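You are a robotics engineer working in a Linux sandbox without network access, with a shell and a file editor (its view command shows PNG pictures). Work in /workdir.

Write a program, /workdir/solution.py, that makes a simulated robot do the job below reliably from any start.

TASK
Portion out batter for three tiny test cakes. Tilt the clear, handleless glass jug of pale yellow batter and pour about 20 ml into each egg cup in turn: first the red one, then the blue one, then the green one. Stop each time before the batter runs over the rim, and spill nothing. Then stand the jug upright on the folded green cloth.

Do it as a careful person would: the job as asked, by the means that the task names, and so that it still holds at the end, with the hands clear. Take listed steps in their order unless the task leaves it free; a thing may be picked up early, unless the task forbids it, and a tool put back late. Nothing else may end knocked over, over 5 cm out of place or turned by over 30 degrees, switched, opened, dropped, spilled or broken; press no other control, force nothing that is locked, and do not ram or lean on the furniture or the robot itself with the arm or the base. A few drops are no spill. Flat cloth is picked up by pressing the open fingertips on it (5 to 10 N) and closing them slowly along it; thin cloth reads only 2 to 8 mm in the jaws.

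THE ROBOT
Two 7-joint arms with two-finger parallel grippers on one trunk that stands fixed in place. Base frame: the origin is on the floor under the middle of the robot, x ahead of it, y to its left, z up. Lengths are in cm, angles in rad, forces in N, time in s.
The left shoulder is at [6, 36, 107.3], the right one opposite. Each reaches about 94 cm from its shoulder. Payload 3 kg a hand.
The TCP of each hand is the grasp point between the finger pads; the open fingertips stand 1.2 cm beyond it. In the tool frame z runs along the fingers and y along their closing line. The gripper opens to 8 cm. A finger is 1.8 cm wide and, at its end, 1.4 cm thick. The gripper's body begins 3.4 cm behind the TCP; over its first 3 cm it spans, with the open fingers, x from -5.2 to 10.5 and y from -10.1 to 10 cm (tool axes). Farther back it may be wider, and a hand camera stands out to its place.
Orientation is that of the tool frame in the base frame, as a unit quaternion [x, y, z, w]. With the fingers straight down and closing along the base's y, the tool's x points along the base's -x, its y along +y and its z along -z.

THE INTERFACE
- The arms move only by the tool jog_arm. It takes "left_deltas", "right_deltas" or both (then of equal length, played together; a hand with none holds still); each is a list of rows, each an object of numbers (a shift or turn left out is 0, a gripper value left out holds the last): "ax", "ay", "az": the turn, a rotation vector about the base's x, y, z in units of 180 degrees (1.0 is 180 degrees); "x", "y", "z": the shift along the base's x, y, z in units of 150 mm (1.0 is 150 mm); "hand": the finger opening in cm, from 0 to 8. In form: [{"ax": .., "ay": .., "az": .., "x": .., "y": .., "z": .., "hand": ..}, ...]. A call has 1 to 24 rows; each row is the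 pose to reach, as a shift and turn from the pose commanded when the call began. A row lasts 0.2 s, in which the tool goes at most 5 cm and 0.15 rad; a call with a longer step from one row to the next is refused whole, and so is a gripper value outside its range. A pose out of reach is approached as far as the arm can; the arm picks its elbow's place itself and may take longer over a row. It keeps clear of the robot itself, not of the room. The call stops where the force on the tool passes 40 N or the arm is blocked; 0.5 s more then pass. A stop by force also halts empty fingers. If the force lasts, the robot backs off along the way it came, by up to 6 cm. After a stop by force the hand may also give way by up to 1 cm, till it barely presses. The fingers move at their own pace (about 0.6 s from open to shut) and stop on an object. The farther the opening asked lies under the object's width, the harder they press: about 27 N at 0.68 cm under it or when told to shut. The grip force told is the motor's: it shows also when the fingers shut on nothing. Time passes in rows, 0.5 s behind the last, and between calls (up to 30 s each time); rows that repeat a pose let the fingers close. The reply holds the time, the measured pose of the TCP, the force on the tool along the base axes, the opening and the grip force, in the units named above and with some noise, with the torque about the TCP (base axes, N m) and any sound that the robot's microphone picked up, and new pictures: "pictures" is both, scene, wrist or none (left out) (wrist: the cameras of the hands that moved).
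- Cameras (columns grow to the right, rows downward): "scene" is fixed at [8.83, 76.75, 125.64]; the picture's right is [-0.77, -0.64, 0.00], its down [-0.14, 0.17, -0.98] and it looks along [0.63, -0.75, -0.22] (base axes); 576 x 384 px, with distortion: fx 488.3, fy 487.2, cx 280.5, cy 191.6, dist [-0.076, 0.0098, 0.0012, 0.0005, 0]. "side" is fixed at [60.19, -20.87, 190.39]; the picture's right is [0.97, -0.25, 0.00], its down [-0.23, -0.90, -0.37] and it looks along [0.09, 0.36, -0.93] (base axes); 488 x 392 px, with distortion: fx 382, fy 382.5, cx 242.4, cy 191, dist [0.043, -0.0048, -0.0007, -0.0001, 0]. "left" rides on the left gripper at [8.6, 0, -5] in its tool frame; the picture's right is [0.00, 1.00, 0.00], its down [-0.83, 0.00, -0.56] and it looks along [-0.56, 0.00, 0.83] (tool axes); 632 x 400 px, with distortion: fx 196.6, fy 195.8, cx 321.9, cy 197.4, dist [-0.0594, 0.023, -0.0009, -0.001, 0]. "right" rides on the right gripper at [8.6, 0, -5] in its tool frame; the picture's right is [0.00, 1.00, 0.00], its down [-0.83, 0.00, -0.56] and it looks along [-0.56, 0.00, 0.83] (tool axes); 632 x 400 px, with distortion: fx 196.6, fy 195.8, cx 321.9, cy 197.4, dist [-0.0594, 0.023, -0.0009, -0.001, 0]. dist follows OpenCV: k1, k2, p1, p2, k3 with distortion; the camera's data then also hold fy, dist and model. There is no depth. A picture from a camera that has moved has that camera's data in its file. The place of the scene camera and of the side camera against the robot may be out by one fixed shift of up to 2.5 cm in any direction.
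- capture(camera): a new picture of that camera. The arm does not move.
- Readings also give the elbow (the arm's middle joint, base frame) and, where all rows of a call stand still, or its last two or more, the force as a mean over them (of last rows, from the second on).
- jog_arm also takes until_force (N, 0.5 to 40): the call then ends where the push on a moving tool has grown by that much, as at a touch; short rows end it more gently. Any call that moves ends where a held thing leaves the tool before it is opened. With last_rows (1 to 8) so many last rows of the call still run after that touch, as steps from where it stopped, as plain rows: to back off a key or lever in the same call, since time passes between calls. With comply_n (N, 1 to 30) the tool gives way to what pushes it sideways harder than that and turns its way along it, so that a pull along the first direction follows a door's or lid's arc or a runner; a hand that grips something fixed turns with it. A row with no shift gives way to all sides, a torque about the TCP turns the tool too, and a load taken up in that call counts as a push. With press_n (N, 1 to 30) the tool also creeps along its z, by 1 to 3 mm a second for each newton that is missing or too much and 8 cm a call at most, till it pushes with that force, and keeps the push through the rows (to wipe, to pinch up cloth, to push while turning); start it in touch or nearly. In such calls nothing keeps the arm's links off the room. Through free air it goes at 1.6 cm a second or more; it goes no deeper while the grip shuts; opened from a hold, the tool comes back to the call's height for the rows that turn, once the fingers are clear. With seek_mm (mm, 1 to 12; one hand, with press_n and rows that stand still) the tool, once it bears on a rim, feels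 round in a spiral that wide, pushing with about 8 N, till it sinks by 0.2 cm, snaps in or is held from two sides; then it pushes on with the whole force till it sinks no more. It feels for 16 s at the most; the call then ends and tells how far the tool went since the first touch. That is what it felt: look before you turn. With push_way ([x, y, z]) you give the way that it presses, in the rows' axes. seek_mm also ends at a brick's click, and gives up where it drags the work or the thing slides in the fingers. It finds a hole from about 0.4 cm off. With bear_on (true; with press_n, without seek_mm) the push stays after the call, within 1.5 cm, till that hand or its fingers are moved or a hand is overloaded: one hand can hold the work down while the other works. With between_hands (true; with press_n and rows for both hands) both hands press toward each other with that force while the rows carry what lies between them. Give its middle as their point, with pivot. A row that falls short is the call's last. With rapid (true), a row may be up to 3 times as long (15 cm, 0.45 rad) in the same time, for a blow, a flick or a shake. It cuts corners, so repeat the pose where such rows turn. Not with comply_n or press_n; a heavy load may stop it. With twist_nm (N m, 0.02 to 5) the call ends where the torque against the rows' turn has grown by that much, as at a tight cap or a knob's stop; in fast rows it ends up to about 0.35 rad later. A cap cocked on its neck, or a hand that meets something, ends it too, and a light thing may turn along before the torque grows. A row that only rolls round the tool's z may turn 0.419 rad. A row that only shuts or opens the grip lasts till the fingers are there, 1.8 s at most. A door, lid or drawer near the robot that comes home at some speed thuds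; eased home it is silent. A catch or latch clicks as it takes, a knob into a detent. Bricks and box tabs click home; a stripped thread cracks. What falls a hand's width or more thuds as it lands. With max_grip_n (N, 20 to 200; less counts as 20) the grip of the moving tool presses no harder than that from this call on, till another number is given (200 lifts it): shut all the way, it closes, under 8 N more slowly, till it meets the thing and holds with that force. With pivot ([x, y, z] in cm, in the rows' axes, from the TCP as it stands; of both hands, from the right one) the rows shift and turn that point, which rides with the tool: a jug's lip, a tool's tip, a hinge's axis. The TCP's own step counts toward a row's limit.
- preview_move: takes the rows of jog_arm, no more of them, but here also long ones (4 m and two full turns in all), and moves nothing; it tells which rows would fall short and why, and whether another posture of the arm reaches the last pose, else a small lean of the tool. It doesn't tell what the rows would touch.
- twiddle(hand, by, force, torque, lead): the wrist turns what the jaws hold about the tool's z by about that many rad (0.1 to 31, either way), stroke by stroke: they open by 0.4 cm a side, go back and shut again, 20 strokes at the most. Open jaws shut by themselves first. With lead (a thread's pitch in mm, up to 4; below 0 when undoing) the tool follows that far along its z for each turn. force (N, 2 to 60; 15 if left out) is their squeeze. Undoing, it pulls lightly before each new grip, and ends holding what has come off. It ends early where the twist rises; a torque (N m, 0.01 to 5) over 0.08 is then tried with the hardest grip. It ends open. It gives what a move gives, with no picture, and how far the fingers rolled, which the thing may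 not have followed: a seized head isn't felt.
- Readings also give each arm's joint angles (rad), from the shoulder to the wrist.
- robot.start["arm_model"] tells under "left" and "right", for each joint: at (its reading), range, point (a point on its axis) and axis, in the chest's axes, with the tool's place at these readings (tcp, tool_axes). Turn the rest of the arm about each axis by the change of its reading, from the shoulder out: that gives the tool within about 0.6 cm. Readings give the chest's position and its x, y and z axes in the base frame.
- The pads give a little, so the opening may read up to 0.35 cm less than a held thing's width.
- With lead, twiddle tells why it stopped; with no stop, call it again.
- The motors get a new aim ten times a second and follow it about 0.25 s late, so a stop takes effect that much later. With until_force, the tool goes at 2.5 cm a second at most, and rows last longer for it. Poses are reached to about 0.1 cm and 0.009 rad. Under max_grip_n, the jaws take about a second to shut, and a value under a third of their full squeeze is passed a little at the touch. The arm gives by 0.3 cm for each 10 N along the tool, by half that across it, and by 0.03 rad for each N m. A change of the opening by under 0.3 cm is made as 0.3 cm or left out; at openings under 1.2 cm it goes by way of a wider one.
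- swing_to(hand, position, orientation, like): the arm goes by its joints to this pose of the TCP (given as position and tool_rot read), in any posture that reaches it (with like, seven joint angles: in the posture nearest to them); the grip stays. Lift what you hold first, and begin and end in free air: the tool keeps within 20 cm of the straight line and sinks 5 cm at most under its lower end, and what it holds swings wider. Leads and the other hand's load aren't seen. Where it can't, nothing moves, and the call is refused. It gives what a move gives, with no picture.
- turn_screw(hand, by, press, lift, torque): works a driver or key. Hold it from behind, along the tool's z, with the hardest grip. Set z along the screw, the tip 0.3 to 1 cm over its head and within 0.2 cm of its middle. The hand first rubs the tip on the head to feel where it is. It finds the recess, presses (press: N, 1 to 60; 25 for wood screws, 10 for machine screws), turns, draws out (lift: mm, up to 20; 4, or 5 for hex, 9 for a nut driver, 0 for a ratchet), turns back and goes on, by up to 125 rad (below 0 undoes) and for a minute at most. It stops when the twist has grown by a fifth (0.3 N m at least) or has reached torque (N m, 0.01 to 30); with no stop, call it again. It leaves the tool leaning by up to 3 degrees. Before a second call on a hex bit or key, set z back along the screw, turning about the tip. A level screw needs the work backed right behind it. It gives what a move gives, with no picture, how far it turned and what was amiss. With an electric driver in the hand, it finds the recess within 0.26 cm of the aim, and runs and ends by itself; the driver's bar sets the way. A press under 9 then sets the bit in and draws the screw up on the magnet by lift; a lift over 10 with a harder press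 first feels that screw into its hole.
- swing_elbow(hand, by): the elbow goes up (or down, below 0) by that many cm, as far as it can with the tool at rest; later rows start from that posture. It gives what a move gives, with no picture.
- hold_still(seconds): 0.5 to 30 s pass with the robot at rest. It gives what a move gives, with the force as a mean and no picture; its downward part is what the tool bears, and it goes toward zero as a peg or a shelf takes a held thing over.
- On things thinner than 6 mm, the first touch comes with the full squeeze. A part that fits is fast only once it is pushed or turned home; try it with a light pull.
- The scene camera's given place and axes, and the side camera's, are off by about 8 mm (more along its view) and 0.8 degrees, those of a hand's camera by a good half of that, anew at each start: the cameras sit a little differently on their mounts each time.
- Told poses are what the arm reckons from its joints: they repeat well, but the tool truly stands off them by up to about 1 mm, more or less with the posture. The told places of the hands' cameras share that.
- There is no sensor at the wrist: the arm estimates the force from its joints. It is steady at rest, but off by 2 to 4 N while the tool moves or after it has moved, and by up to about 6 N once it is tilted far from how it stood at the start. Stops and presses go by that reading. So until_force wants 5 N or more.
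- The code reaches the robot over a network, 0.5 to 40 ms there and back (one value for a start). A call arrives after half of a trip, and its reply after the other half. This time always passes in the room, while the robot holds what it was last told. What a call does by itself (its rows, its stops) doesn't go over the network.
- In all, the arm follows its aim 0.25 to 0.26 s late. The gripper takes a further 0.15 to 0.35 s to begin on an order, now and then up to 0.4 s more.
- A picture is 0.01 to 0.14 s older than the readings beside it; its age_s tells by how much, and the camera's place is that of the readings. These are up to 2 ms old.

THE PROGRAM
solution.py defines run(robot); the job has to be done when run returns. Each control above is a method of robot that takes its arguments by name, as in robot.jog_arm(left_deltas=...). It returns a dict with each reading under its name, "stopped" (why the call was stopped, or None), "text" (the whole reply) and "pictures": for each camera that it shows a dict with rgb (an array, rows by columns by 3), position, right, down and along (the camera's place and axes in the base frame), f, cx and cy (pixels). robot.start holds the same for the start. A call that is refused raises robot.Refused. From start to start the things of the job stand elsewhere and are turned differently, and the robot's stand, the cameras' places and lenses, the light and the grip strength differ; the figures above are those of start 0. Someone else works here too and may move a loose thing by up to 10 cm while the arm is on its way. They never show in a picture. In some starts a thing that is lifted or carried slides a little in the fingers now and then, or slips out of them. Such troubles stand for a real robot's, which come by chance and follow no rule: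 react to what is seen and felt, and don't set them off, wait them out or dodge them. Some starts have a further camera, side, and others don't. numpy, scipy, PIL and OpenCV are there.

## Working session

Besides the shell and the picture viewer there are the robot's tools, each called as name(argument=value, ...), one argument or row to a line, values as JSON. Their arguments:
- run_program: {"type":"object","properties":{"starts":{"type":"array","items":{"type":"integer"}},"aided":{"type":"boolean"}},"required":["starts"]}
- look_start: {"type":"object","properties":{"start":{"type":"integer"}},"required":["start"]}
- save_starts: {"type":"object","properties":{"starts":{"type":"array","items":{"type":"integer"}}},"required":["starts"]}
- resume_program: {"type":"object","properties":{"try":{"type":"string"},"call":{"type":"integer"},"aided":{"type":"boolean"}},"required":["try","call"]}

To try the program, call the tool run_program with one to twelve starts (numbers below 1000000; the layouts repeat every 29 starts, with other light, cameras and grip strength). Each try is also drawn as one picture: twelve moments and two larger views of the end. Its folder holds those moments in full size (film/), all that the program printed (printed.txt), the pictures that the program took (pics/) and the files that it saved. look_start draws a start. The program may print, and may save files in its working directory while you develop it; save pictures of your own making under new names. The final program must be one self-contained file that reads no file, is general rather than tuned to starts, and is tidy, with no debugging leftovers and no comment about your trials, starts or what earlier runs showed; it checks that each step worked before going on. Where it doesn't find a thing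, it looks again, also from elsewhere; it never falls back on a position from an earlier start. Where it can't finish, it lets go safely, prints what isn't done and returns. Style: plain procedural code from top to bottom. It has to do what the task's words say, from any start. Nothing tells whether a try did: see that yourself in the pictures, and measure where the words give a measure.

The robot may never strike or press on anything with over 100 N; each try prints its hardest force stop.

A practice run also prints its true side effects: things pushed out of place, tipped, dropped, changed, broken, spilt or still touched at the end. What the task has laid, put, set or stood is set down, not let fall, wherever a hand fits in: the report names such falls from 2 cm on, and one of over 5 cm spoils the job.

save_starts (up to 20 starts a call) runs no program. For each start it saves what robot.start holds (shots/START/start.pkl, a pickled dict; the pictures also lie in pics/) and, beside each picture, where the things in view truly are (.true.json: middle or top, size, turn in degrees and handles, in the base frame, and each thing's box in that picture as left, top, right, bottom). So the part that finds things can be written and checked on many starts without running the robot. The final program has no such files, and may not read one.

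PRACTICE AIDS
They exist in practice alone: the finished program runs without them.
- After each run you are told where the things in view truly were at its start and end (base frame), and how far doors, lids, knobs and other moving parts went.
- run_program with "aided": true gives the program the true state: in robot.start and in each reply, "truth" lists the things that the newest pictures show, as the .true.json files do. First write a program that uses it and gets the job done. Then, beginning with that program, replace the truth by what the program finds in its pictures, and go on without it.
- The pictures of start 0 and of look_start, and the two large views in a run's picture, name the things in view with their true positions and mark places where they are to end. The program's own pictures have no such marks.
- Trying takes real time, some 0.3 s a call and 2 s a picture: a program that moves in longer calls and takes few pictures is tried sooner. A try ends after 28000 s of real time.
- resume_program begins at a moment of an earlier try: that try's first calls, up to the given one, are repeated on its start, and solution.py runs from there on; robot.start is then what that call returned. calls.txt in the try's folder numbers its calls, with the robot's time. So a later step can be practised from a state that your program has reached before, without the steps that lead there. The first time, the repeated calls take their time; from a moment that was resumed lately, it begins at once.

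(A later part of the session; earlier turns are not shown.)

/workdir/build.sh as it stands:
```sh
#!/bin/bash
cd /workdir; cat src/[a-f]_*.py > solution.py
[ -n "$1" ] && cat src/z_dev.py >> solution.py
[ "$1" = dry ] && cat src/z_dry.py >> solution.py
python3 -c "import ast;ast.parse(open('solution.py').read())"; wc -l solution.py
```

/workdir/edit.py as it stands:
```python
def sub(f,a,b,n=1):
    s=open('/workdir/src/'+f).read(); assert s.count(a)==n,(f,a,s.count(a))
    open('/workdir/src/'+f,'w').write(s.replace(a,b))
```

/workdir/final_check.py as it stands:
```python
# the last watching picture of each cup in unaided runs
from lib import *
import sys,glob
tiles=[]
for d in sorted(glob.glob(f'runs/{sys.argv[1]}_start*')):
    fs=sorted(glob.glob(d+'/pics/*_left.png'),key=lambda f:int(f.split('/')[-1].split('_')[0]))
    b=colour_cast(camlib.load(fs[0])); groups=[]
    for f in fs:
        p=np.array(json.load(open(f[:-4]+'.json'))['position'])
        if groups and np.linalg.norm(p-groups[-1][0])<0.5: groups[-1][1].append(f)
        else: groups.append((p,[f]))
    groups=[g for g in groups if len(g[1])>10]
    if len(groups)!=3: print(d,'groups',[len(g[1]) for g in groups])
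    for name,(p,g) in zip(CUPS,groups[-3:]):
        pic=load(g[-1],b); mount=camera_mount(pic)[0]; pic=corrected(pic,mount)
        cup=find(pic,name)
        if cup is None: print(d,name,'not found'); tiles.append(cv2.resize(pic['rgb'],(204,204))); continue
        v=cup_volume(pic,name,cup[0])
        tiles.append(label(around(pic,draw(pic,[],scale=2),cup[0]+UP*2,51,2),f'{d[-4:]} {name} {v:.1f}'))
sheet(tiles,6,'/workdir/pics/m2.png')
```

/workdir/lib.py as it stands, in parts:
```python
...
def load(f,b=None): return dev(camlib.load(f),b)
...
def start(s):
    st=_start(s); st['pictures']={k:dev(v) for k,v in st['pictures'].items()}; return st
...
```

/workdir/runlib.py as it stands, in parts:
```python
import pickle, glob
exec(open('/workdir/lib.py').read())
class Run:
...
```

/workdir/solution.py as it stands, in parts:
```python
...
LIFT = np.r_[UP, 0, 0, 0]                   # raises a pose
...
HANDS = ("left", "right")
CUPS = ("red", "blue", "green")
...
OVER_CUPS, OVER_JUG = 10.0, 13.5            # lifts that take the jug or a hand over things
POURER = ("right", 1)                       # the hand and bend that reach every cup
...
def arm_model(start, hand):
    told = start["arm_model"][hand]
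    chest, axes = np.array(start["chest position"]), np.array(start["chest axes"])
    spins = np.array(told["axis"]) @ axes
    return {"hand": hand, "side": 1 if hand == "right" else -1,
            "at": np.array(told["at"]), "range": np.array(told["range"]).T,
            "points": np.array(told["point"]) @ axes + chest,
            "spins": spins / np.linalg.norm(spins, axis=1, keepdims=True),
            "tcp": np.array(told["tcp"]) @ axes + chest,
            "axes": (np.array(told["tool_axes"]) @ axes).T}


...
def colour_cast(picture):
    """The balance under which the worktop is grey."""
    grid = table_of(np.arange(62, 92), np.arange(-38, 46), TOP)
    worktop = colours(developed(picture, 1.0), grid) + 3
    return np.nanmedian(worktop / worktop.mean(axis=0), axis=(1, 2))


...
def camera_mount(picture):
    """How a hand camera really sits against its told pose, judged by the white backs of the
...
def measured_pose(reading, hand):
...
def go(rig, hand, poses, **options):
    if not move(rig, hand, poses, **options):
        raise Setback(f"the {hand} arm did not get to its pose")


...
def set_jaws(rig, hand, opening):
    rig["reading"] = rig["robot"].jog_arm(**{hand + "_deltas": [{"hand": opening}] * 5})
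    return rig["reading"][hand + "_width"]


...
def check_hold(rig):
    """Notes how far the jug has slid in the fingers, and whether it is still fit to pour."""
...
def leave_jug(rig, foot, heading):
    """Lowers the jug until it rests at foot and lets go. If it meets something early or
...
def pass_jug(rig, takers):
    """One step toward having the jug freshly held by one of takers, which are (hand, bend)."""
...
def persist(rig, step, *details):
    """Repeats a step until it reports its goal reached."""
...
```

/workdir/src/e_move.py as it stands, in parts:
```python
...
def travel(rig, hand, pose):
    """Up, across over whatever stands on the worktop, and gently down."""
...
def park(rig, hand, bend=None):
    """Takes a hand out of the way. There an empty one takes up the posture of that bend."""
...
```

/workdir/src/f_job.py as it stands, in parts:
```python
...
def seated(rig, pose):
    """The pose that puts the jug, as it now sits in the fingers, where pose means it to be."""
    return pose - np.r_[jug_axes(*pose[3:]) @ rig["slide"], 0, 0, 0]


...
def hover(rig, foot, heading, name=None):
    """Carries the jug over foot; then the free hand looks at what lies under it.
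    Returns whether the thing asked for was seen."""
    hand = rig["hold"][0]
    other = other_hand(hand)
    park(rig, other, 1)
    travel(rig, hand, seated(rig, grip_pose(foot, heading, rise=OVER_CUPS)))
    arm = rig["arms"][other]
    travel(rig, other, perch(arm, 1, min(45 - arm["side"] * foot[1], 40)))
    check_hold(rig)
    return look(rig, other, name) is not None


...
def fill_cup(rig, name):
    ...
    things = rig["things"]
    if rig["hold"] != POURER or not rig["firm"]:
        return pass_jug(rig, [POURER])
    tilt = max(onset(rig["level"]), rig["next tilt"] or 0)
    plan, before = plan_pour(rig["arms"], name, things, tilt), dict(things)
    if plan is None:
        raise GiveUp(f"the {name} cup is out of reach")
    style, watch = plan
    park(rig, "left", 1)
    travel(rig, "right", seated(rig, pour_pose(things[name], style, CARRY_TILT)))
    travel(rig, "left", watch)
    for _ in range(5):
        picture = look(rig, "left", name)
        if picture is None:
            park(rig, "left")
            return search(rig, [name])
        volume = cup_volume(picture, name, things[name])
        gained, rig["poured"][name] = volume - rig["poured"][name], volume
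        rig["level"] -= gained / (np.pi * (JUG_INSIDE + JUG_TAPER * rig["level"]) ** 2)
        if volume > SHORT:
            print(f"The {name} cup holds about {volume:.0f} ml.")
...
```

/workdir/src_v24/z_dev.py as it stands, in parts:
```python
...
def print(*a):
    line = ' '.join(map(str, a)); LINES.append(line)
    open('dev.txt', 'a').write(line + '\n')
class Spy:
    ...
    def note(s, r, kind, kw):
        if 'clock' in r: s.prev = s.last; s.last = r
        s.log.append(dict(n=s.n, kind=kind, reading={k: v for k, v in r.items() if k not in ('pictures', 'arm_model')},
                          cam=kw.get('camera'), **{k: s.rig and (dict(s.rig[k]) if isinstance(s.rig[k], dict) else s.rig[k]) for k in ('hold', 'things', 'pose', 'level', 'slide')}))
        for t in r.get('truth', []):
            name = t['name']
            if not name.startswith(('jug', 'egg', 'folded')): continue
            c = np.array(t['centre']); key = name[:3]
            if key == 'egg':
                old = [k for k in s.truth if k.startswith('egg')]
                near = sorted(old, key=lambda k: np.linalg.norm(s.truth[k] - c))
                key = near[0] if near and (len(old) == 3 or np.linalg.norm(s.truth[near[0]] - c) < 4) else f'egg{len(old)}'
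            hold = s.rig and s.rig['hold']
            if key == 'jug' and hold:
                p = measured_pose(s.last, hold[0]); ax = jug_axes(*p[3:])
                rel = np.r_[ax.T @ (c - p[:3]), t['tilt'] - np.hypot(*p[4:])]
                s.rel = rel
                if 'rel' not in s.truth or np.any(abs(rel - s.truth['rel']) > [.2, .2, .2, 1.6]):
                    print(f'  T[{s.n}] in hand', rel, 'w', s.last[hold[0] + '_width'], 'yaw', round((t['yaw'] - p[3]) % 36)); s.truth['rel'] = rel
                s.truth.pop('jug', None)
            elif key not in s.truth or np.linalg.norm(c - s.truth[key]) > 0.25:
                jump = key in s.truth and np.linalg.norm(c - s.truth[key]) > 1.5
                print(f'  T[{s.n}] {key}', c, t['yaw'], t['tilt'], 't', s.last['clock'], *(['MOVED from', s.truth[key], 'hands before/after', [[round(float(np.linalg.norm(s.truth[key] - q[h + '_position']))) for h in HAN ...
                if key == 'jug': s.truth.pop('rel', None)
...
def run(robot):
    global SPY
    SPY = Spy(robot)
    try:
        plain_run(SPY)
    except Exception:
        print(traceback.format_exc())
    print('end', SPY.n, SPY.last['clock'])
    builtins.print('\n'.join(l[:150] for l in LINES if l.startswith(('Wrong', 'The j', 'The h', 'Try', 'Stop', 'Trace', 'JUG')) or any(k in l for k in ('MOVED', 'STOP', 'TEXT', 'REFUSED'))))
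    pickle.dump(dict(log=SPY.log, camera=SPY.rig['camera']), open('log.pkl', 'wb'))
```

```bash
cd /workdir; for s in 1017 11; do echo == $s; grep -E "in hand|T\[[0-9]+\] jug|fit_surface|take_jug|leave_jug|The |Try|STOP|TEXT| pour " runs/026_start$s/dev.txt | cut -c1-150; done
```

```text
== 1017
  T[0] jug [78.6 14.4 97. ] 92.0 0 t 0.0
  T[12] jug [78.8 14.8 97. ] 91.0 0 t 21.1
[14] t=23.1 fit_surface [ 1.37 -0.03  0.85] 0.97 level 7.05 slide [ 0.22 -0.03 -0.1 ] true 
  T[15] in hand [ 0.11  0.05  0.78 -0.05] w 7.73 yaw 26
[16] t=24.6 fit_surface [1.28 0.   0.86] 0.93 level 7.27 slide [-0.09  0.   -0.09] true [ 0.01  0.05 -0.17]
[18] t=26.2 fit_surface [ 1.29 -0.05  0.95] 0.92 level 7.27 slide [-0.08 -0.05 -0.  ] true [ 0.04  0.07 -0.11]
[20] t=27.8 fit_surface [ 1.29 -0.02  0.9 ] 0.92 level 7.27 slide [-0.08 -0.02 -0.05] true [ 0.03  0.1  -0.07]
[20] t=27.8 take_jug ('right', 1) ('right', 1) [ 78.42  14.21 106.9   65.18   0.     0.  ] w 7.73 f 33.8
[25] t=38.8 fit_surface [1.29 0.02 0.8 ] 0.78 level 7.24 slide [-0.05  0.02 -0.15] true [ 0.01  0.06 -0.06]
  T[26] in hand [ 0.06  0.07  1.16 -0.31] w 7.58 yaw 3
[156] t=107.5 pour ('red', np.float64(57.20394271838045))
The red cup holds about 18 ml.
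[163] t=125.4 fit_surface [0.66 0.03 1.07] 0.72 level 6.84 slide [-0.28  0.03  0.12] true [-0.05  0.07  0.19]
  T[238] in hand [ 0.09  0.07  1.2  -2.  ] w 7.58 yaw 12
[268] t=179.4 pour ('blue', np.float64(60.50925291971437))
The blue cup holds about 18 ml.
  T[271] in hand [ 0.04  0.1   1.44 -1.9 ] w 7.47 yaw 1
[275] t=197.7 fit_surface [0.25 0.01 1.34] 0.87 level 6.42 slide [-0.27  0.01  0.39] true [-0.12  0.07  0.48]
[334] t=234.7 pour ('green', np.float64(62.80925291971434))
The green cup holds about 18 ml.
  T[337] in hand [0.06 0.04 1.45 1.7 ] w 7.47 yaw 34
[338] t=244.0 fit_surface [-0.04 -0.03  1.39] 0.85 level 5.99 slide [-0.13 -0.03  0.44] true [-0.04  0.04  0.5 ]
  T[343] in hand [ 0.02 -0.09  1.45 -0.23] w 7.99 yaw 34
  T[344] jug [72.2  2.1 97. ] 105.0 0 t 253.6
[345] t=255.7 leave_jug [72.3  2.  91. ] 71 None
  T[355] jug [72.7  2.4 97. ] 105.0 0 t 279.3
[357] t=281.2 fit_surface [-0.07  0.07  0.97] 0.92 level 5.68 slide [0.15 0.07 0.02] true 
  T[358] in hand [ 0.08 -0.01  0.96  0.76] w 7.47 yaw 0
[359] t=282.8 fit_surface [-0.09  0.05  0.98] 0.95 level 5.83 slide [-0.03  0.05  0.03] true [-0.02 -0.01  0.01]
[361] t=284.4 fit_surface [-0.09  0.06  0.97] 0.82 level 5.83 slide [-0.02  0.06  0.02] true [ 0.03 -0.01 -0.01]
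[363] t=286.0 fit_surface [-0.1   0.06  0.96] 0.82 level 5.83 slide [-0.03  0.06  0.01] true [ 0.01 -0.02  0.03]
[363] t=286.0 take_jug ('left', -1) ('left', -1) [ 71.99   1.74 106.9   33.86   0.     0.  ] w 7.47 f 34.3
  T[364] in hand [-0.07 -0.07  0.99  4.88] w 7.47 yaw 0
[366] t=294.2 fit_surface [-0.2   0.06  0.91] 0.83 level 5.83 slide [-0.13  0.06 -0.04] true [-0.15 -0.04 -0.02]
  T[371] in hand [-0.16 -0.08  0.92  1.81] w 7.99 yaw 36
  T[372] jug [73.6 46.3 98.6] 121.0 0 t 303.1
[373] t=305.2 leave_jug [73.68 46.32 92.7 ] 49 None
The jug stands on the cloth.
== 11
  T[0] jug [59.9 13.  97. ] -177.0 0 t 0.0
  T[12] jug [60.1 13.5 97. ] -176.0 0 t 20.4
[14] t=22.3 fit_surface [ 0.89 -0.07  0.91] 0.93 level 6.67 slide [ 0.12 -0.07 -0.04] true 
  T[15] in hand [ 0.08 -0.04  0.91  0.67] w 7.62 yaw 7
[16] t=23.9 fit_surface [ 0.86 -0.05  0.97] 1.00 level 6.79 slide [-0.03 -0.05  0.02] true [-0.02 -0.04 -0.04]
[18] t=25.5 fit_surface [ 0.82 -0.05  1.01] 0.92 level 6.79 slide [-0.07 -0.05  0.06] true [-0.04 -0.   -0.09]
[20] t=27.1 fit_surface [ 0.86 -0.05  1.  ] 0.90 level 6.79 slide [-0.03 -0.05  0.05] true [-0.01  0.01 -0.09]
[20] t=27.1 take_jug ('right', 1) ('right', 1) [ 59.78  12.76 106.9   68.51   0.     0.  ] w 7.62 f 41.2
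[25] t=39.6 fit_surface [ 0.81 -0.07  0.9 ] 0.77 level 6.79 slide [-0.08 -0.07 -0.05] true [ 0.01  0.   -0.01]
[124] t=92.9 pour ('red', np.float64(58.97058438556658))
The red cup holds about 17 ml.
[131] t=108.8 fit_surface [ 0.31 -0.05  0.87] 0.82 level 6.37 slide [-0.17 -0.05 -0.08] true [ 0.01 -0.06 -0.02]
  T[132] in hand [ 0.13  0.02  1.12 -0.13] w 7.51 yaw 32
[188] t=145.7 pour ('blue', np.float64(60.77058438556655))
The blue cup holds about 17 ml.
[195] t=160.7 fit_surface [-0.16 -0.09  1.12] 0.65 level 5.95 slide [-0.21 -0.09  0.17] true [-0.01 -0.    0.2 ]
[258] t=200.5 pour ('green', np.float64(63.37058438556652))
The green cup holds about 19 ml.
[262] t=210.2 fit_surface [-0.51 -0.07  1.2 ] 0.78 level 5.50 slide [-0.11 -0.07  0.25] true [-0.04 -0.01  0.16]
  T[268] jug [66.7  8.2 97. ] -156.0 0 t 219.3
[269] t=221.4 leave_jug [66.78  8.   91.  ] 92 None
  T[279] jug [67.3  8.5 97. ] -156.0 0 t 246.2
[281] t=248.1 fit_surface [-0.52  0.01  0.93] 0.90 level 5.03 slide [ 0.36  0.01 -0.02] true 
  T[282] in hand [ 0.11 -0.03  0.88 -0.26] w 7.65 yaw 9
[283] t=249.7 fit_surface [-0.63 -0.02  0.93] 0.90 level 5.38 slide [-0.12 -0.02 -0.02] true [ 0.01 -0.03 -0.07]
  T[284] in hand [ 0.04 -0.02  1.14  0.68] w 7.51 yaw 5
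[285] t=252.1 fit_surface [-0.59 -0.    1.18] 0.92 level 5.38 slide [-0.07 -0.    0.23] true [-0.06 -0.02  0.19]
[287] t=253.7 fit_surface [-0.55  0.01  1.16] 0.92 level 5.38 slide [-0.04  0.01  0.21] true [-0.03 -0.03  0.24]
[287] t=253.7 take_jug ('left', -1) ('left', -1) [ 66.58   8.15 106.9   16.25   0.     0.  ] w 7.51 f 40.4
[290] t=258.5 fit_surface [-0.63  0.03  1.12] 0.90 level 5.38 slide [-0.11  0.03  0.17] true [-0.06 -0.07  0.22]
  T[293] in hand [ 0.04 -0.08  1.35  0.55] w 7.48 yaw 3
  T[295] in hand [-0.02 -0.03  1.07 -0.29] w 7.99 yaw 2
  T[296] jug [76.1 26.6 98.6] -144.0 0 t 267.9
[297] t=270.1 leave_jug [76.  26.5 92.7] 34 None
The jug stands on the cloth.
```

save_starts(
  starts=[1017],
)

```text
shots/1017: start.pkl, pics/000_scene.true.json, pics/000_right.true.json, pics/000_left.true.json, pics/000_side.true.json
```

```bash
cd /workdir; cat > mkresume.py <<'EOF'
# builds a solution.py that carries on from a moment of 024_start1017 with the jug in the right hand
import sys,pickle,json,glob
exec(open('/workdir/lib.py').read())
mode,level,foot=sys.argv[1],float(sys.argv[2]),json.loads(sys.argv[3])
st=pickle.load(open('shots/1017/start.pkl','rb')); d='runs/024_start1017/pics/'
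cam={}
for h,f in (('right','007_right.png'),('left','026_left.png')):
    b=colour_cast(st['pictures'][h]); cam[h]=(b.tolist(),camera_mount(load(d+f,b))[0].tolist())
info={k:st[k] for k in ('arm_model','chest position','chest axes')}
src=''.join(open(f).read() for f in sorted(glob.glob('src/[a-f]_*.py')))
src+=f'''

INFO={json.dumps(info,default=lambda a:np.asarray(a).tolist())}
def run(robot):
    r=robot.start; cam={cam}; foot=np.array({foot})
    rig={{"robot":robot,"reading":r,"pose":{{h:measured_pose(r,h) for h in HANDS}},"bend":{{'left':1,'right':1}},
      "arms":{{h:arm_model(INFO,h) for h in HANDS}},"camera":{{h:{{"balance":np.array(cam[h][0]),"mount":np.array(cam[h][1]),"share":1}} for h in HANDS}},
      "things":{{'red':np.array([61.4,11.4,91]),'blue':np.array([78.6,-21.6,91]),'green':np.array([69.9,-27.4,91]),'jug':foot,'cloth':np.array([73.7,46.4,91])}},
      "seen from":dict.fromkeys([*CUPS,'jug','cloth'],60.0),"poured":dict.fromkeys(CUPS,0.0),
      "hold":POURER,"slide":np.zeros(3),"firm":True,"level":{level},"next tilt":None}}
    SPY.rig=rig; home=rig['pose']['right'].copy(); heading=home[3]
    for rise in (np.linspace(0,OVER_CUPS,4)[1:] if {mode!r}=='lift' else [0]):
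        go(rig,'right',[home+rise*LIFT],stride=0.8); check_hold(rig); print('The hold', rise, rig['firm'], rig['slide'], rig['reading']['right_width'])
        if not rig['firm']:
            if {mode!r}!='carry': leave_jug(rig,foot,heading)
            break
    persist(rig,lambda rig: True if rig['hold']==POURER and rig['firm'] else pass_jug(rig,[POURER]))
    print('The jug is held again', rig['slide'])
'''
src+=open('src/z_dev.py').read().replace("('Wrong', 'The j', 'The h',","('Wrong', 'The j', 'The h', '  T[',")
open('solution.py','w').write(src)
EOF
sleep 20; ls shots/1017 && python3 mkresume.py lift 7.27 "[78.8,14.8,91]" && tail -c 300 solution.py
```

```text
pics
start.pkl
Y.last['clock'])
    builtins.print('\n'.join(l[:150] for l in LINES if l.startswith(('Wrong', 'The j', 'The h', '  T[', 'Try', 'Stop', 'Trace', 'JUG')) or any(k in l for k in ('MOVED', 'STOP', 'TEXT', 'REFUSED'))))
    pickle.dump(dict(log=SPY.log, camera=SPY.rig['camera']), open('log.pkl', 'wb'))
```

resume_program(
  try="024_start1017",
  call=14,
  aided=true,
)

```text
start 1017: the program crashed; ended at 24 s after 0 calls; force stops 0; side effects: batter jug is still touched; picture: runs/028_start1017/film.png
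truly, at the start (base frame, cm): jug of waffle batter middle [78.6, 14.4, 97.0], turned 92.0 degrees; egg cup middle [61.4, 11.4, 93.1], turned -44.0 degrees; egg cup middle [78.6, -21.6, 93.1], turned -115.0 degrees; egg cup middle [69.9, -27.4, 93.1], turned -41.0 degrees; folded cleaning cloth middle [73.7, 46.4, 91.8], turned -119.0 degrees; hob power key middle [64.4, -48.0, 91.6], slid to -0.0 (shut 0.0, open 0.2); hob minus key middle [64.4, -52.0, 91.6], slid to -0.0 (shut 0.0, open 0.2); hob plus key middle [64.4, -56.0, 91.6], slid to -0.0 (shut 0.0, open 0.2)
truly, at the end (base frame, cm): jug of waffle batter middle [78.9, 14.9, 97.0], turned 90.0 degrees; egg cup middle [61.4, 11.4, 93.1], turned -44.0 degrees; egg cup middle [78.6, -21.6, 93.1], turned -115.0 degrees; egg cup middle [69.9, -27.4, 93.1], turned -41.0 degrees; folded cleaning cloth middle [73.7, 46.4, 91.8], turned -119.0 degrees; top tableware drawer middle [81.8, 16.8, 77.4], slid to 0.0 (shut 0.0, open 45.0); kitchen roll middle [103.0, 20.0, 102.5], turned -90.0 degrees; pepper jar middle [95.5, 36.5, 96.5], turned -70.0 degrees; marjoram jar middle [96.5, 42.0, 96.5], turned -70.0 degrees; paprika jar middle [95.0, 47.5, 96.5], turned -70.0 degrees; air fryer timer dial middle [83.3, 64.5, 112.9], turned to 0.0 degrees (shut 0.0, open 270.0); utensil crock middle [108.0, 46.5, 100.0], turned -90.0 degrees; middle tableware drawer middle [79.8, 16.8, 52.8], slid to 0.0 (shut 0.0, open 45.0)
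truly, parts that move: hob power key slides from 0 (shut) to 2 (open) mm: -0 at the start, -0 to -0 on the way, -0 at the end; hob minus key slides from 0 (shut) to 2 (open) mm: -0 at the start, -0 to -0 on the way, -0 at the end; hob plus key slides from 0 (shut) to 2 (open) mm: -0 at the start, -0 to -0 on the way, -0 at the end; top tableware drawer slides from 0 (shut) to 450 (open) mm: 0 at the start, 0 to 0 on the way, 0 at the end; air fryer timer dial turns from 0 (shut) to 270 (open) degrees: 0 at the start, 0 to 0 on the way, 0 at the end; middle tableware drawer slides from 0 (shut) to 450 (open) mm: 0 at the start, 0 to 0 on the way, 0 at the end
 "<frozen runpy>", line 98, in _run_module_code
  File "<frozen runpy>", line 88, in _run_code
  File "solution.py", line 1050, in <module>
    INFO={"arm_model": {"left": {"at": [0.16389, -0.36861, 0.14469, 2.14396, 0.05253, 1.36275, 0.28763], "range": [[-2.86234, 2.86234], [-1.72788, 1.72788], [-2.86234, 2.86234], [0.10472, 3.03687], [-2.86234, 2.86234], [-0.57596, 3.12414], [-3.64774, 2.07694]], "point": [[6.0, 36.0, 0.0], [6.0, 36.0, 0.0], [-5.23, 37.86, 29.48], [2.08, 35.44, 32.42], [39.62, 23.87, 32.56], [39.62, 23.87, 32.56], [48.06, 21.37, 21.87]], "axis": [[0.0, 0.0, -1.0], [0.1631, 0.9866, 0.0], [0.3555, -0.0588, -0.9328], [0.2941, 0.9543, 0.052], [-0.9382, 0.2779, 0.2062], [0.2842, 0.9588, 0.0006], [-0.0005, -0.0005, 1.0]], "slides": [false, false, false, false, false, false, false], "tcp": [48.06, 21.38, 11.87], "tool_axes": [[-1.0, 0.0005, -0.0005], [0.0005, 1.0, 0.0005], [0.0005, 0.0005, -1.0]]}, "right": {"at": [0.11257, -0.26791, 0.14661, 2.06856, 0.03944, 1.33814, 0.24504], "range": [[-2.86234, 2.86234], [-1.72788, 1.72788], [-2.86234, 2.86234], [0.10472, 3.03687], [-2.86234, 2.86234], [-0.57596, 3.12414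], [-3.64774, 2.07694]], "point": [[6.0, -36.0, 0.0], [6.0, -36.0, 0.0], [-2.31, -36.94, 30.47], [5.37, -34.86, 32.63], [43.39, -25.02, 31.81], [43.39, -25.02, 31.81], [51.93, -22.89, 21.11]], "axis": [[0.0, 0.0, 1.0], [-0.1124, 0.9937, 0.0], [-0.263, -0.0298, 0.9643], [-0.2512, 0.9672, -0.0387], [0.9441, 0.236, -0.2304], [-0.2426, 0.9701, -0.0002], [0.0002, -0.0002, -1.0]], "slides": [false, false, false, false, false, false, false], "tcp": [51.93, -22.89, 11.11], "tool_axes": [[-1.0, 0.0001, -0.0002], [0.0001, 1.0, -0.0002], [0.0002, -0.0002, -1.0]]}}, "chest position": [-0.01, -0.01, 107.31], "chest axes": [[1.0, -0.0002, 0.0], [0.0002, 1.0, 0.0], [0.0, 0.0, 1.0]]}
                                                                                                                                                                                                                                                                                                                                                                                                                                                                                                                                                                                                                                        ^^^^^
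NameError: name 'false' is not defined. Did you mean: 'False'?
```

```bash
cd /workdir; sed -i 's/^INFO={json.dumps(info,default=lambda a:np.asarray(a).tolist())}/INFO={json.loads(json.dumps(info,default=lambda a:np.asarray(a).tolist()))!r}/' mkresume.py; python3 mkresume.py lift 7.27 "[78.8,14.8,91]" && python3 -c "exec(open('solution.py').read()); print('ok')"
```

```text
(no output)
```

resume_program(
  try="024_start1017",
  call=14,
  aided=true,
)

```text
start 1017: the program ran to its end; ended at 57 s after 25 calls; force stops 0; side effects: batter jug is still touched; picture: runs/029_start1017/film.png
truly, at the start (base frame, cm): jug of waffle batter middle [78.6, 14.4, 97.0], turned 92.0 degrees; egg cup middle [61.4, 11.4, 93.1], turned -44.0 degrees; egg cup middle [78.6, -21.6, 93.1], turned -115.0 degrees; egg cup middle [69.9, -27.4, 93.1], turned -41.0 degrees; folded cleaning cloth middle [73.7, 46.4, 91.8], turned -119.0 degrees; hob power key middle [64.4, -48.0, 91.6], slid to -0.0 (shut 0.0, open 0.2); hob minus key middle [64.4, -52.0, 91.6], slid to -0.0 (shut 0.0, open 0.2); hob plus key middle [64.4, -56.0, 91.6], slid to -0.0 (shut 0.0, open 0.2)
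truly, at the end (base frame, cm): jug of waffle batter middle [79.1, 15.6, 107.0], turned 92.0 degrees; egg cup middle [61.4, 11.4, 93.1], turned -44.0 degrees; egg cup middle [78.6, -21.6, 93.1], turned -115.0 degrees; egg cup middle [69.9, -27.4, 93.1], turned -41.0 degrees; folded cleaning cloth middle [73.7, 46.4, 91.8], turned -119.0 degrees; kitchen roll middle [103.0, 20.0, 102.5], turned -90.0 degrees; pepper jar middle [95.5, 36.5, 96.5], turned -70.0 degrees; top tableware drawer middle [81.8, 16.8, 77.4], slid to 0.0 (shut 0.0, open 45.0); marjoram jar middle [96.5, 42.0, 96.5], turned -70.0 degrees; paprika jar middle [95.0, 47.5, 96.5], turned -70.0 degrees; air fryer timer dial middle [83.3, 64.5, 112.9], turned to 0.0 degrees (shut 0.0, open 270.0); wooden spoon middle [109.3, 43.9, 105.9], turned -28.0 degrees; utensil crock middle [108.0, 46.5, 100.0], turned -90.0 degrees; wooden spoon middle [110.3, 45.6, 105.7], turned -37.0 degrees
truly, parts that move: hob power key slides from 0 (shut) to 2 (open) mm: -0 at the start, -0 to -0 on the way, -0 at the end; hob minus key slides from 0 (shut) to 2 (open) mm: -0 at the start, -0 to -0 on the way, -0 at the end; hob plus key slides from 0 (shut) to 2 (open) mm: -0 at the start, -0 to -0 on the way, -0 at the end; top tableware drawer slides from 0 (shut) to 450 (open) mm: 0 at the start, 0 to 0 on the way, 0 at the end; air fryer timer dial turns from 0 (shut) to 270 (open) degrees: 0 at the start, 0 to 0 on the way, 0 at the end; middle tableware drawer slides from 0 (shut) to 450 (open) mm: 0 at the start, 0 to 0 on the way, 0 at the end
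  T[0] jug [78.9 14.9 97. ] 90.0 0 t 24.3
  T[0] egg0 [61.4 11.4 93.1] -44.0 0 t 24.3
  T[0] egg1 [ 78.6 -21.6  93.1] -115.0 0 t 24.3
  T[0] egg2 [ 69.9 -27.4  93.1] -41.0 0 t 24.3
  T[0] fol [73.7 46.4 91.8] -119.0 0 t 24.3
  T[1] in hand [-2.12  0.06  0.95  0.6 ] w 7.84 yaw 28
The hold 3.3333333333333335 False [-2.32  0.    0.03] 7.84
  T[7] jug [78.9 14.9 97. ] 93.0 0 t 32.3
  T[17] jug [79.1 15.5 97. ] 92.0 0 t 50.2
  T[20] in hand [ 0.17  0.09  0.87 -0.16] w 7.7 yaw 26
The jug is held again [ 0.    0.   -0.09]
```

```bash
cd /workdir; python3 mkresume.py carry 7.27 "[78.8,14.8,91]"
```

```text
(no output)
```

resume_program(
  try="024_start1017",
  call=15,
  aided=true,
)

```text
start 1017: the program ran to its end; ended at 64 s after 27 calls; force stops 0; side effects: batter jug is still touched; picture: runs/030_start1017/film.png
truly, at the start (base frame, cm): jug of waffle batter middle [78.6, 14.4, 97.0], turned 92.0 degrees; egg cup middle [61.4, 11.4, 93.1], turned -44.0 degrees; egg cup middle [78.6, -21.6, 93.1], turned -115.0 degrees; egg cup middle [69.9, -27.4, 93.1], turned -41.0 degrees; folded cleaning cloth middle [73.7, 46.4, 91.8], turned -119.0 degrees; hob power key middle [64.4, -48.0, 91.6], slid to -0.0 (shut 0.0, open 0.2); hob minus key middle [64.4, -52.0, 91.6], slid to -0.0 (shut 0.0, open 0.2); hob plus key middle [64.4, -56.0, 91.6], slid to -0.0 (shut 0.0, open 0.2)
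truly, at the end (base frame, cm): jug of waffle batter middle [72.6, 5.7, 107.0], turned 104.0 degrees; egg cup middle [61.4, 11.4, 93.1], turned -44.0 degrees; egg cup middle [78.6, -21.6, 93.1], turned -115.0 degrees; egg cup middle [69.9, -27.4, 93.1], turned -41.0 degrees; folded cleaning cloth middle [73.7, 46.4, 91.8], turned -119.0 degrees; top tableware drawer middle [81.8, 16.8, 77.4], slid to 0.0 (shut 0.0, open 45.0); kitchen roll middle [103.0, 20.0, 102.5], turned -90.0 degrees; air fryer timer dial middle [83.3, 64.5, 112.9], turned to 0.0 degrees (shut 0.0, open 270.0); pepper jar middle [95.5, 36.5, 96.5], turned -70.0 degrees
truly, parts that move: hob power key slides from 0 (shut) to 2 (open) mm: -0 at the start, -0 to -0 on the way, -0 at the end; hob minus key slides from 0 (shut) to 2 (open) mm: -0 at the start, -0 to -0 on the way, -0 at the end; hob plus key slides from 0 (shut) to 2 (open) mm: -0 at the start, -0 to -0 on the way, -0 at the end; top tableware drawer slides from 0 (shut) to 450 (open) mm: 0 at the start, 0 to 0 on the way, 0 at the end; air fryer timer dial turns from 0 (shut) to 270 (open) degrees: 0 at the start, 0 to 0 on the way, 0 at the end; middle tableware drawer slides from 0 (shut) to 450 (open) mm: 0 at the start, 0 to 0 on the way, 0 at the end
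  T[0] jug [ 78.9  15.2 104.5] 97.0 3 t 27.4
  T[0] egg0 [61.4 11.4 93.1] -44.0 0 t 27.4
  T[0] egg1 [ 78.6 -21.6  93.1] -115.0 0 t 27.4
  T[0] egg2 [ 69.9 -27.4  93.1] -41.0 0 t 27.4
  T[0] fol [73.7 46.4 91.8] -119.0 0 t 27.4
  T[1] in hand [-2.4  -0.03  1.07  2.77] w 7.73 yaw 32
The hold 0 False [-2.53  0.    0.14] 7.73
  T[9] in hand [-2.46 -0.02  0.98  0.85] w 7.99 yaw 31
  T[10] jug [72.3  4.9 97. ] 105.0 0 t 40.3
  T[19] jug [72.5  5.6 97. ] 104.0 0 t 57.1
  T[22] in hand [ 0.13  0.11  0.89 -0.49] w 7.55 yaw 31
The jug is held again [0.  0.  0.1]
```

```bash
cd /workdir; python3 mkresume.py here 6.7 "[72.5,2.5,91]"
```

```text
(no output)
```

resume_program(
  try="024_start1017",
  call=281,
  aided=true,
)

```text
start 1017: the program ran to its end; ended at 379 s after 2 calls; force stops 2, the hardest at 43 N; side effects: batter jug tipped; spilled 234 ml or g; something was spilt; picture: runs/031_start1017/film.png
truly, at the start (base frame, cm): jug of waffle batter middle [78.6, 14.4, 97.0], turned 92.0 degrees; egg cup middle [61.4, 11.4, 93.1], turned -44.0 degrees; egg cup middle [78.6, -21.6, 93.1], turned -115.0 degrees; egg cup middle [69.9, -27.4, 93.1], turned -41.0 degrees; folded cleaning cloth middle [73.7, 46.4, 91.8], turned -119.0 degrees; hob power key middle [64.4, -48.0, 91.6], slid to -0.0 (shut 0.0, open 0.2); hob minus key middle [64.4, -52.0, 91.6], slid to -0.0 (shut 0.0, open 0.2); hob plus key middle [64.4, -56.0, 91.6], slid to -0.0 (shut 0.0, open 0.2)
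truly, at the end (base frame, cm): jug of waffle batter middle [70.7, 11.2, 94.8], turned 162.0 degrees; egg cup middle [61.4, 11.4, 93.1], turned -44.0 degrees; egg cup middle [86.0, -25.3, 93.1], turned -124.0 degrees; egg cup middle [69.9, -27.4, 93.1], turned -41.0 degrees; folded cleaning cloth middle [73.7, 46.4, 91.8], turned -119.0 degrees; top tableware drawer middle [81.8, 16.8, 77.4], slid to 0.0 (shut 0.0, open 45.0); kitchen roll middle [103.0, 20.0, 102.5], turned -90.0 degrees; air fryer timer dial middle [83.3, 64.5, 112.9], turned to 0.0 degrees (shut 0.0, open 270.0); pepper jar middle [95.5, 36.5, 96.5], turned -70.0 degrees
truly, parts that move: hob power key slides from 0 (shut) to 2 (open) mm: -0 at the start, -0 to -0 on the way, -0 at the end; hob minus key slides from 0 (shut) to 2 (open) mm: -0 at the start, -0 to -0 on the way, -0 at the end; hob plus key slides from 0 (shut) to 2 (open) mm: -0 at the start, -0 to -0 on the way, -0 at the end; top tableware drawer slides from 0 (shut) to 450 (open) mm: 0 at the start, 0 to 0 on the way, 0 at the end; air fryer timer dial turns from 0 (shut) to 270 (open) degrees: 0 at the start, 0 to 0 on the way, 0 at the end; middle tableware drawer slides from 0 (shut) to 450 (open) mm: 0 at the start, 0 to 0 on the way, 0 at the end; top hob drawer slides from 0 (shut) to 450 (open) mm: 0 at the start, 0 to 0 on the way, 0 at the end
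  T[0] jug [70.7 11.2 94.8] 162.0 88 t 374.1
  T[0] egg0 [61.4 11.4 93.1] -44.0 0 t 374.1
  T[0] egg1 [ 86.  -25.3  93.1] -124.0 0 t 374.1
  T[0] egg2 [ 69.9 -27.4  93.1] -41.0 0 t 374.1
  T[0] fol [73.7 46.4 91.8] -119.0 0 t 374.1
  T[1] in hand [-10.63  -5.53   7.11  85.16] w 0.0 yaw 22
The hold 0 False [0.   0.   1.89] 0.0
  T[2] in hand [-1.24 -4.87 10.26 87.78] w 0.0 yaw 22
Traceback (most recent call last):
  File "solution.py", line 1154, in run
    plain_run(SPY)
    ~~~~~~~~~^^^^^
  File "solution.py", line 1062, in r
```

```bash
cd /workdir; python3 mkresume.py here 7.27 "[78.8,14.8,91]"; python3 - <<'EOF'
s=open('/workdir/solution.py').read()
a="    for rise in (np.linspace(0,OVER_CUPS,4)[1:] if 'here'=='lift' else [0]):"
assert a in s
s=s.replace(a,"    go(rig,'right',[home+5.5*LIFT],stride=0.6); print('The hand wedged',set_jaws(rig,'right',0))\n    for rise in [10]:")
open('/workdir/solution.py','w').write(s)
EOF
```

```text
(no output)
```

resume_program(
  try="024_start1017",
  call=12,
  aided=true,
)

```text
start 1017: the program ran to its end; ended at 60 s after 27 calls; force stops 0; side effects: batter jug is still touched; picture: runs/032_start1017/film.png
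truly, at the start (base frame, cm): jug of waffle batter middle [78.6, 14.4, 97.0], turned 92.0 degrees; egg cup middle [61.4, 11.4, 93.1], turned -44.0 degrees; egg cup middle [78.6, -21.6, 93.1], turned -115.0 degrees; egg cup middle [69.9, -27.4, 93.1], turned -41.0 degrees; folded cleaning cloth middle [73.7, 46.4, 91.8], turned -119.0 degrees; hob power key middle [64.4, -48.0, 91.6], slid to -0.0 (shut 0.0, open 0.2); hob minus key middle [64.4, -52.0, 91.6], slid to -0.0 (shut 0.0, open 0.2); hob plus key middle [64.4, -56.0, 91.6], slid to -0.0 (shut 0.0, open 0.2)
truly, at the end (base frame, cm): jug of waffle batter middle [79.1, 15.6, 106.9], turned 102.0 degrees; egg cup middle [61.4, 11.4, 93.1], turned -44.0 degrees; egg cup middle [78.6, -21.6, 93.1], turned -115.0 degrees; egg cup middle [69.9, -27.4, 93.1], turned -41.0 degrees; folded cleaning cloth middle [73.7, 46.4, 91.8], turned -119.0 degrees; kitchen roll middle [103.0, 20.0, 102.5], turned -90.0 degrees; pepper jar middle [95.5, 36.5, 96.5], turned -70.0 degrees; top tableware drawer middle [81.8, 16.8, 77.4], slid to 0.0 (shut 0.0, open 45.0); marjoram jar middle [96.5, 42.0, 96.5], turned -70.0 degrees; paprika jar middle [95.0, 47.5, 96.5], turned -70.0 degrees; air fryer timer dial middle [83.3, 64.5, 112.9], turned to 0.0 degrees (shut 0.0, open 270.0); wooden spoon middle [109.3, 43.9, 105.9], turned -28.0 degrees; utensil crock middle [108.0, 46.5, 100.0], turned -90.0 degrees; wooden spoon middle [110.3, 45.6, 105.7], turned -37.0 degrees
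truly, parts that move: hob power key slides from 0 (shut) to 2 (open) mm: -0 at the start, -0 to -0 on the way, -0 at the end; hob minus key slides from 0 (shut) to 2 (open) mm: -0 at the start, -0 to -0 on the way, -0 at the end; hob plus key slides from 0 (shut) to 2 (open) mm: -0 at the start, -0 to -0 on the way, -0 at the end; air fryer timer dial turns from 0 (shut) to 270 (open) degrees: 0 at the start, 0 to 0 on the way, 0 at the end; hob one zone key slides from 0 (shut) to 2 (open) mm: -0 at the start, -0 to -0 on the way, -0 at the end; hob two zone key slides from 0 (shut) to 2 (open) mm: -0 at the start, -0 to -0 on the way, -0 at the end; hob three zone key slides from 0 (shut) to 2 (open) mm: -0 at the start, -0 to -0 on the way, -0 at the end; top tableware drawer slides from 0 (shut) to 450 (open) mm: 0 at the start, 0 to 0 on the way, 0 at the end
  T[0] jug [78.9 14.9 97. ] 90.0 0 t 22.4
  T[0] egg0 [61.4 11.4 93.1] -44.0 0 t 22.4
  T[0] egg1 [ 78.6 -21.6  93.1] -115.0 0 t 22.4
  T[0] egg2 [ 69.9 -27.4  93.1] -41.0 0 t 22.4
  T[0] fol [73.7 46.4 91.8] -119.0 0 t 22.4
  T[1] in hand [-5.09 -0.13  0.92  3.73] w 7.99 yaw 34
The hand wedged 7.96
The hold 10 False [-5.3  0.   0.1] 7.99
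  T[9] jug [78.9 15.  97. ] 102.0 0 t 37.5
  T[19] jug [79.1 15.5 97. ] 102.0 0 t 53.3
  T[22] in hand [ 0.08  0.05  0.89 -0.38] w 7.47 yaw 36
The jug is held again [ 0.    0.   -0.03]
```

```bash
cd /workdir; python3 - <<'EOF'
from edit import sub
sub('f_job.py','''    park(rig, "left", 1)
    travel(rig, "right", seated(''','''    park(rig, "left", 1)
    check_hold(rig)
    if not rig["firm"]:
        return False
    travel(rig, "right", seated(''')
sub('f_job.py','''    park(rig, other, 1)
    travel(rig, hand, seated(''','''    park(rig, other, 1)
    check_hold(rig)
    travel(rig, hand, seated(''')
EOF
./build.sh; mkdir -p failed; python3 final_check.py 024 2>&1 | tail -5; python3 t35.py 024 2>&1 | tail -3
```

```text
1051 solution.py
runs/024_start1017 groups [41]
```

View /workdir/pics/m2.png

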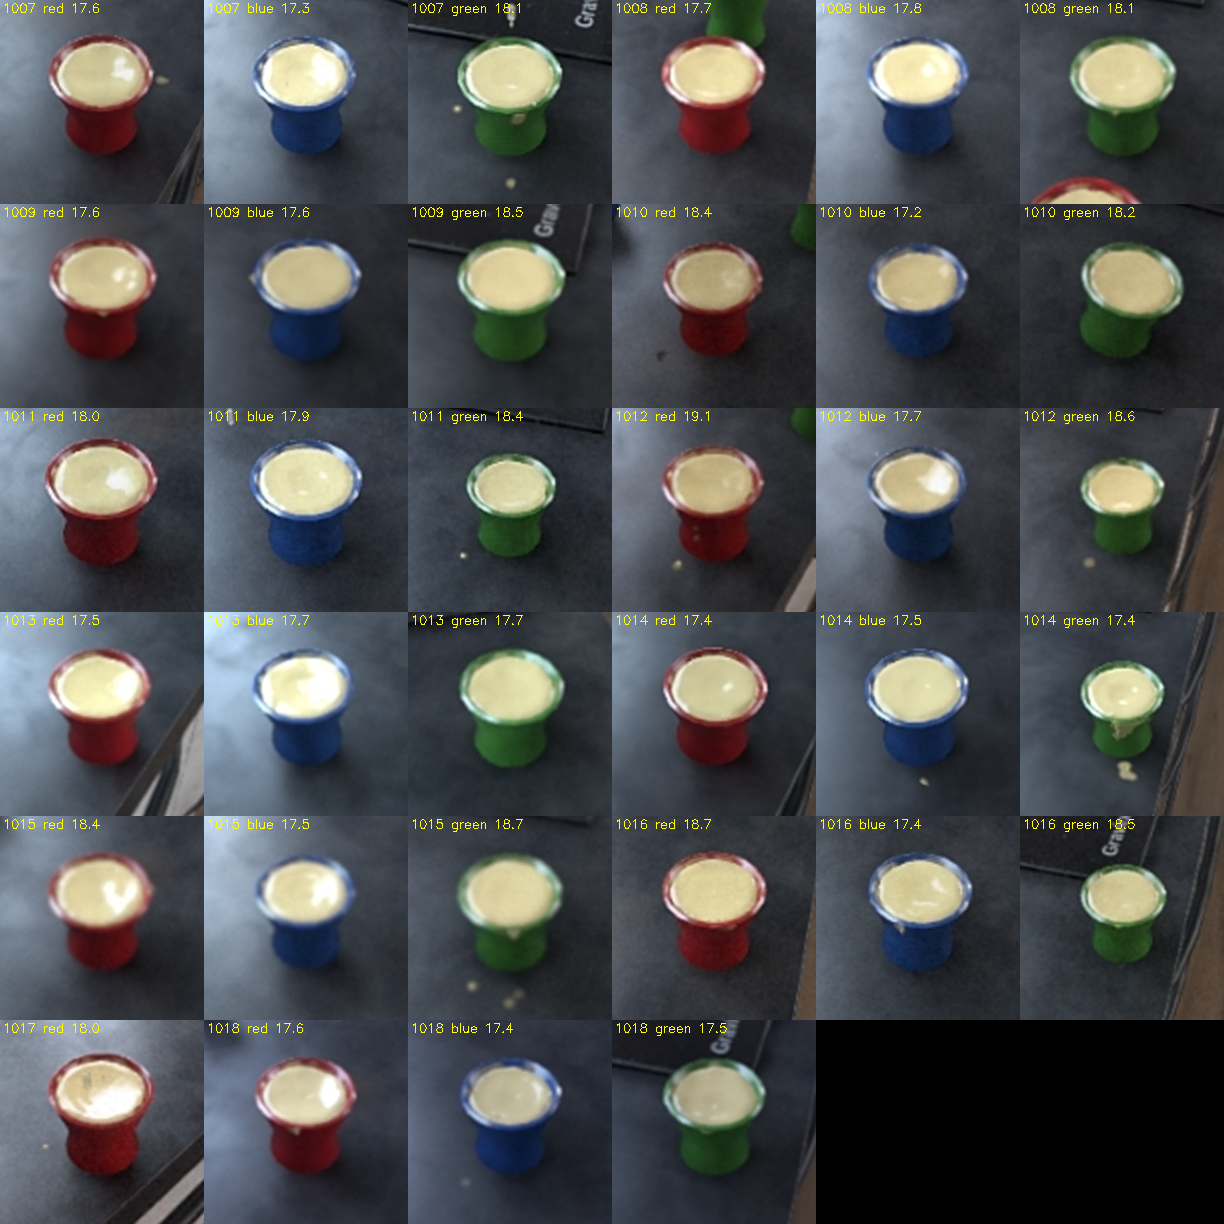

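View /workdir/pics/m.png

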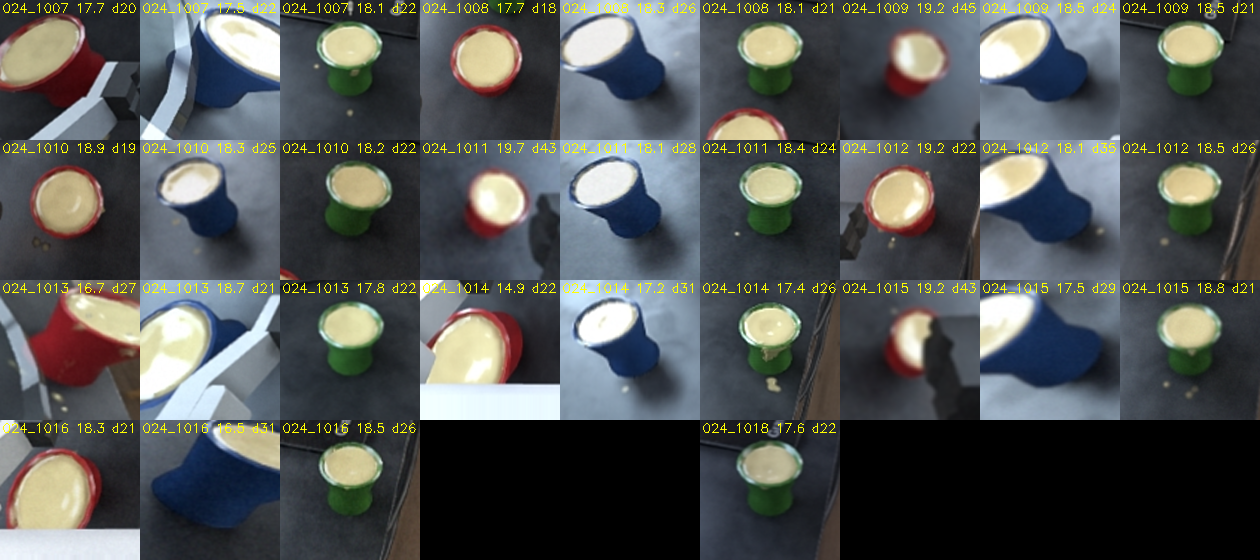

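```bash
cd /workdir; ./build.sh; awk 'length>100' solution.py; grep -c "SPY\|truth" solution.py; cp solution.py solution_v33.py
```

```text
1051 solution.py
0
```

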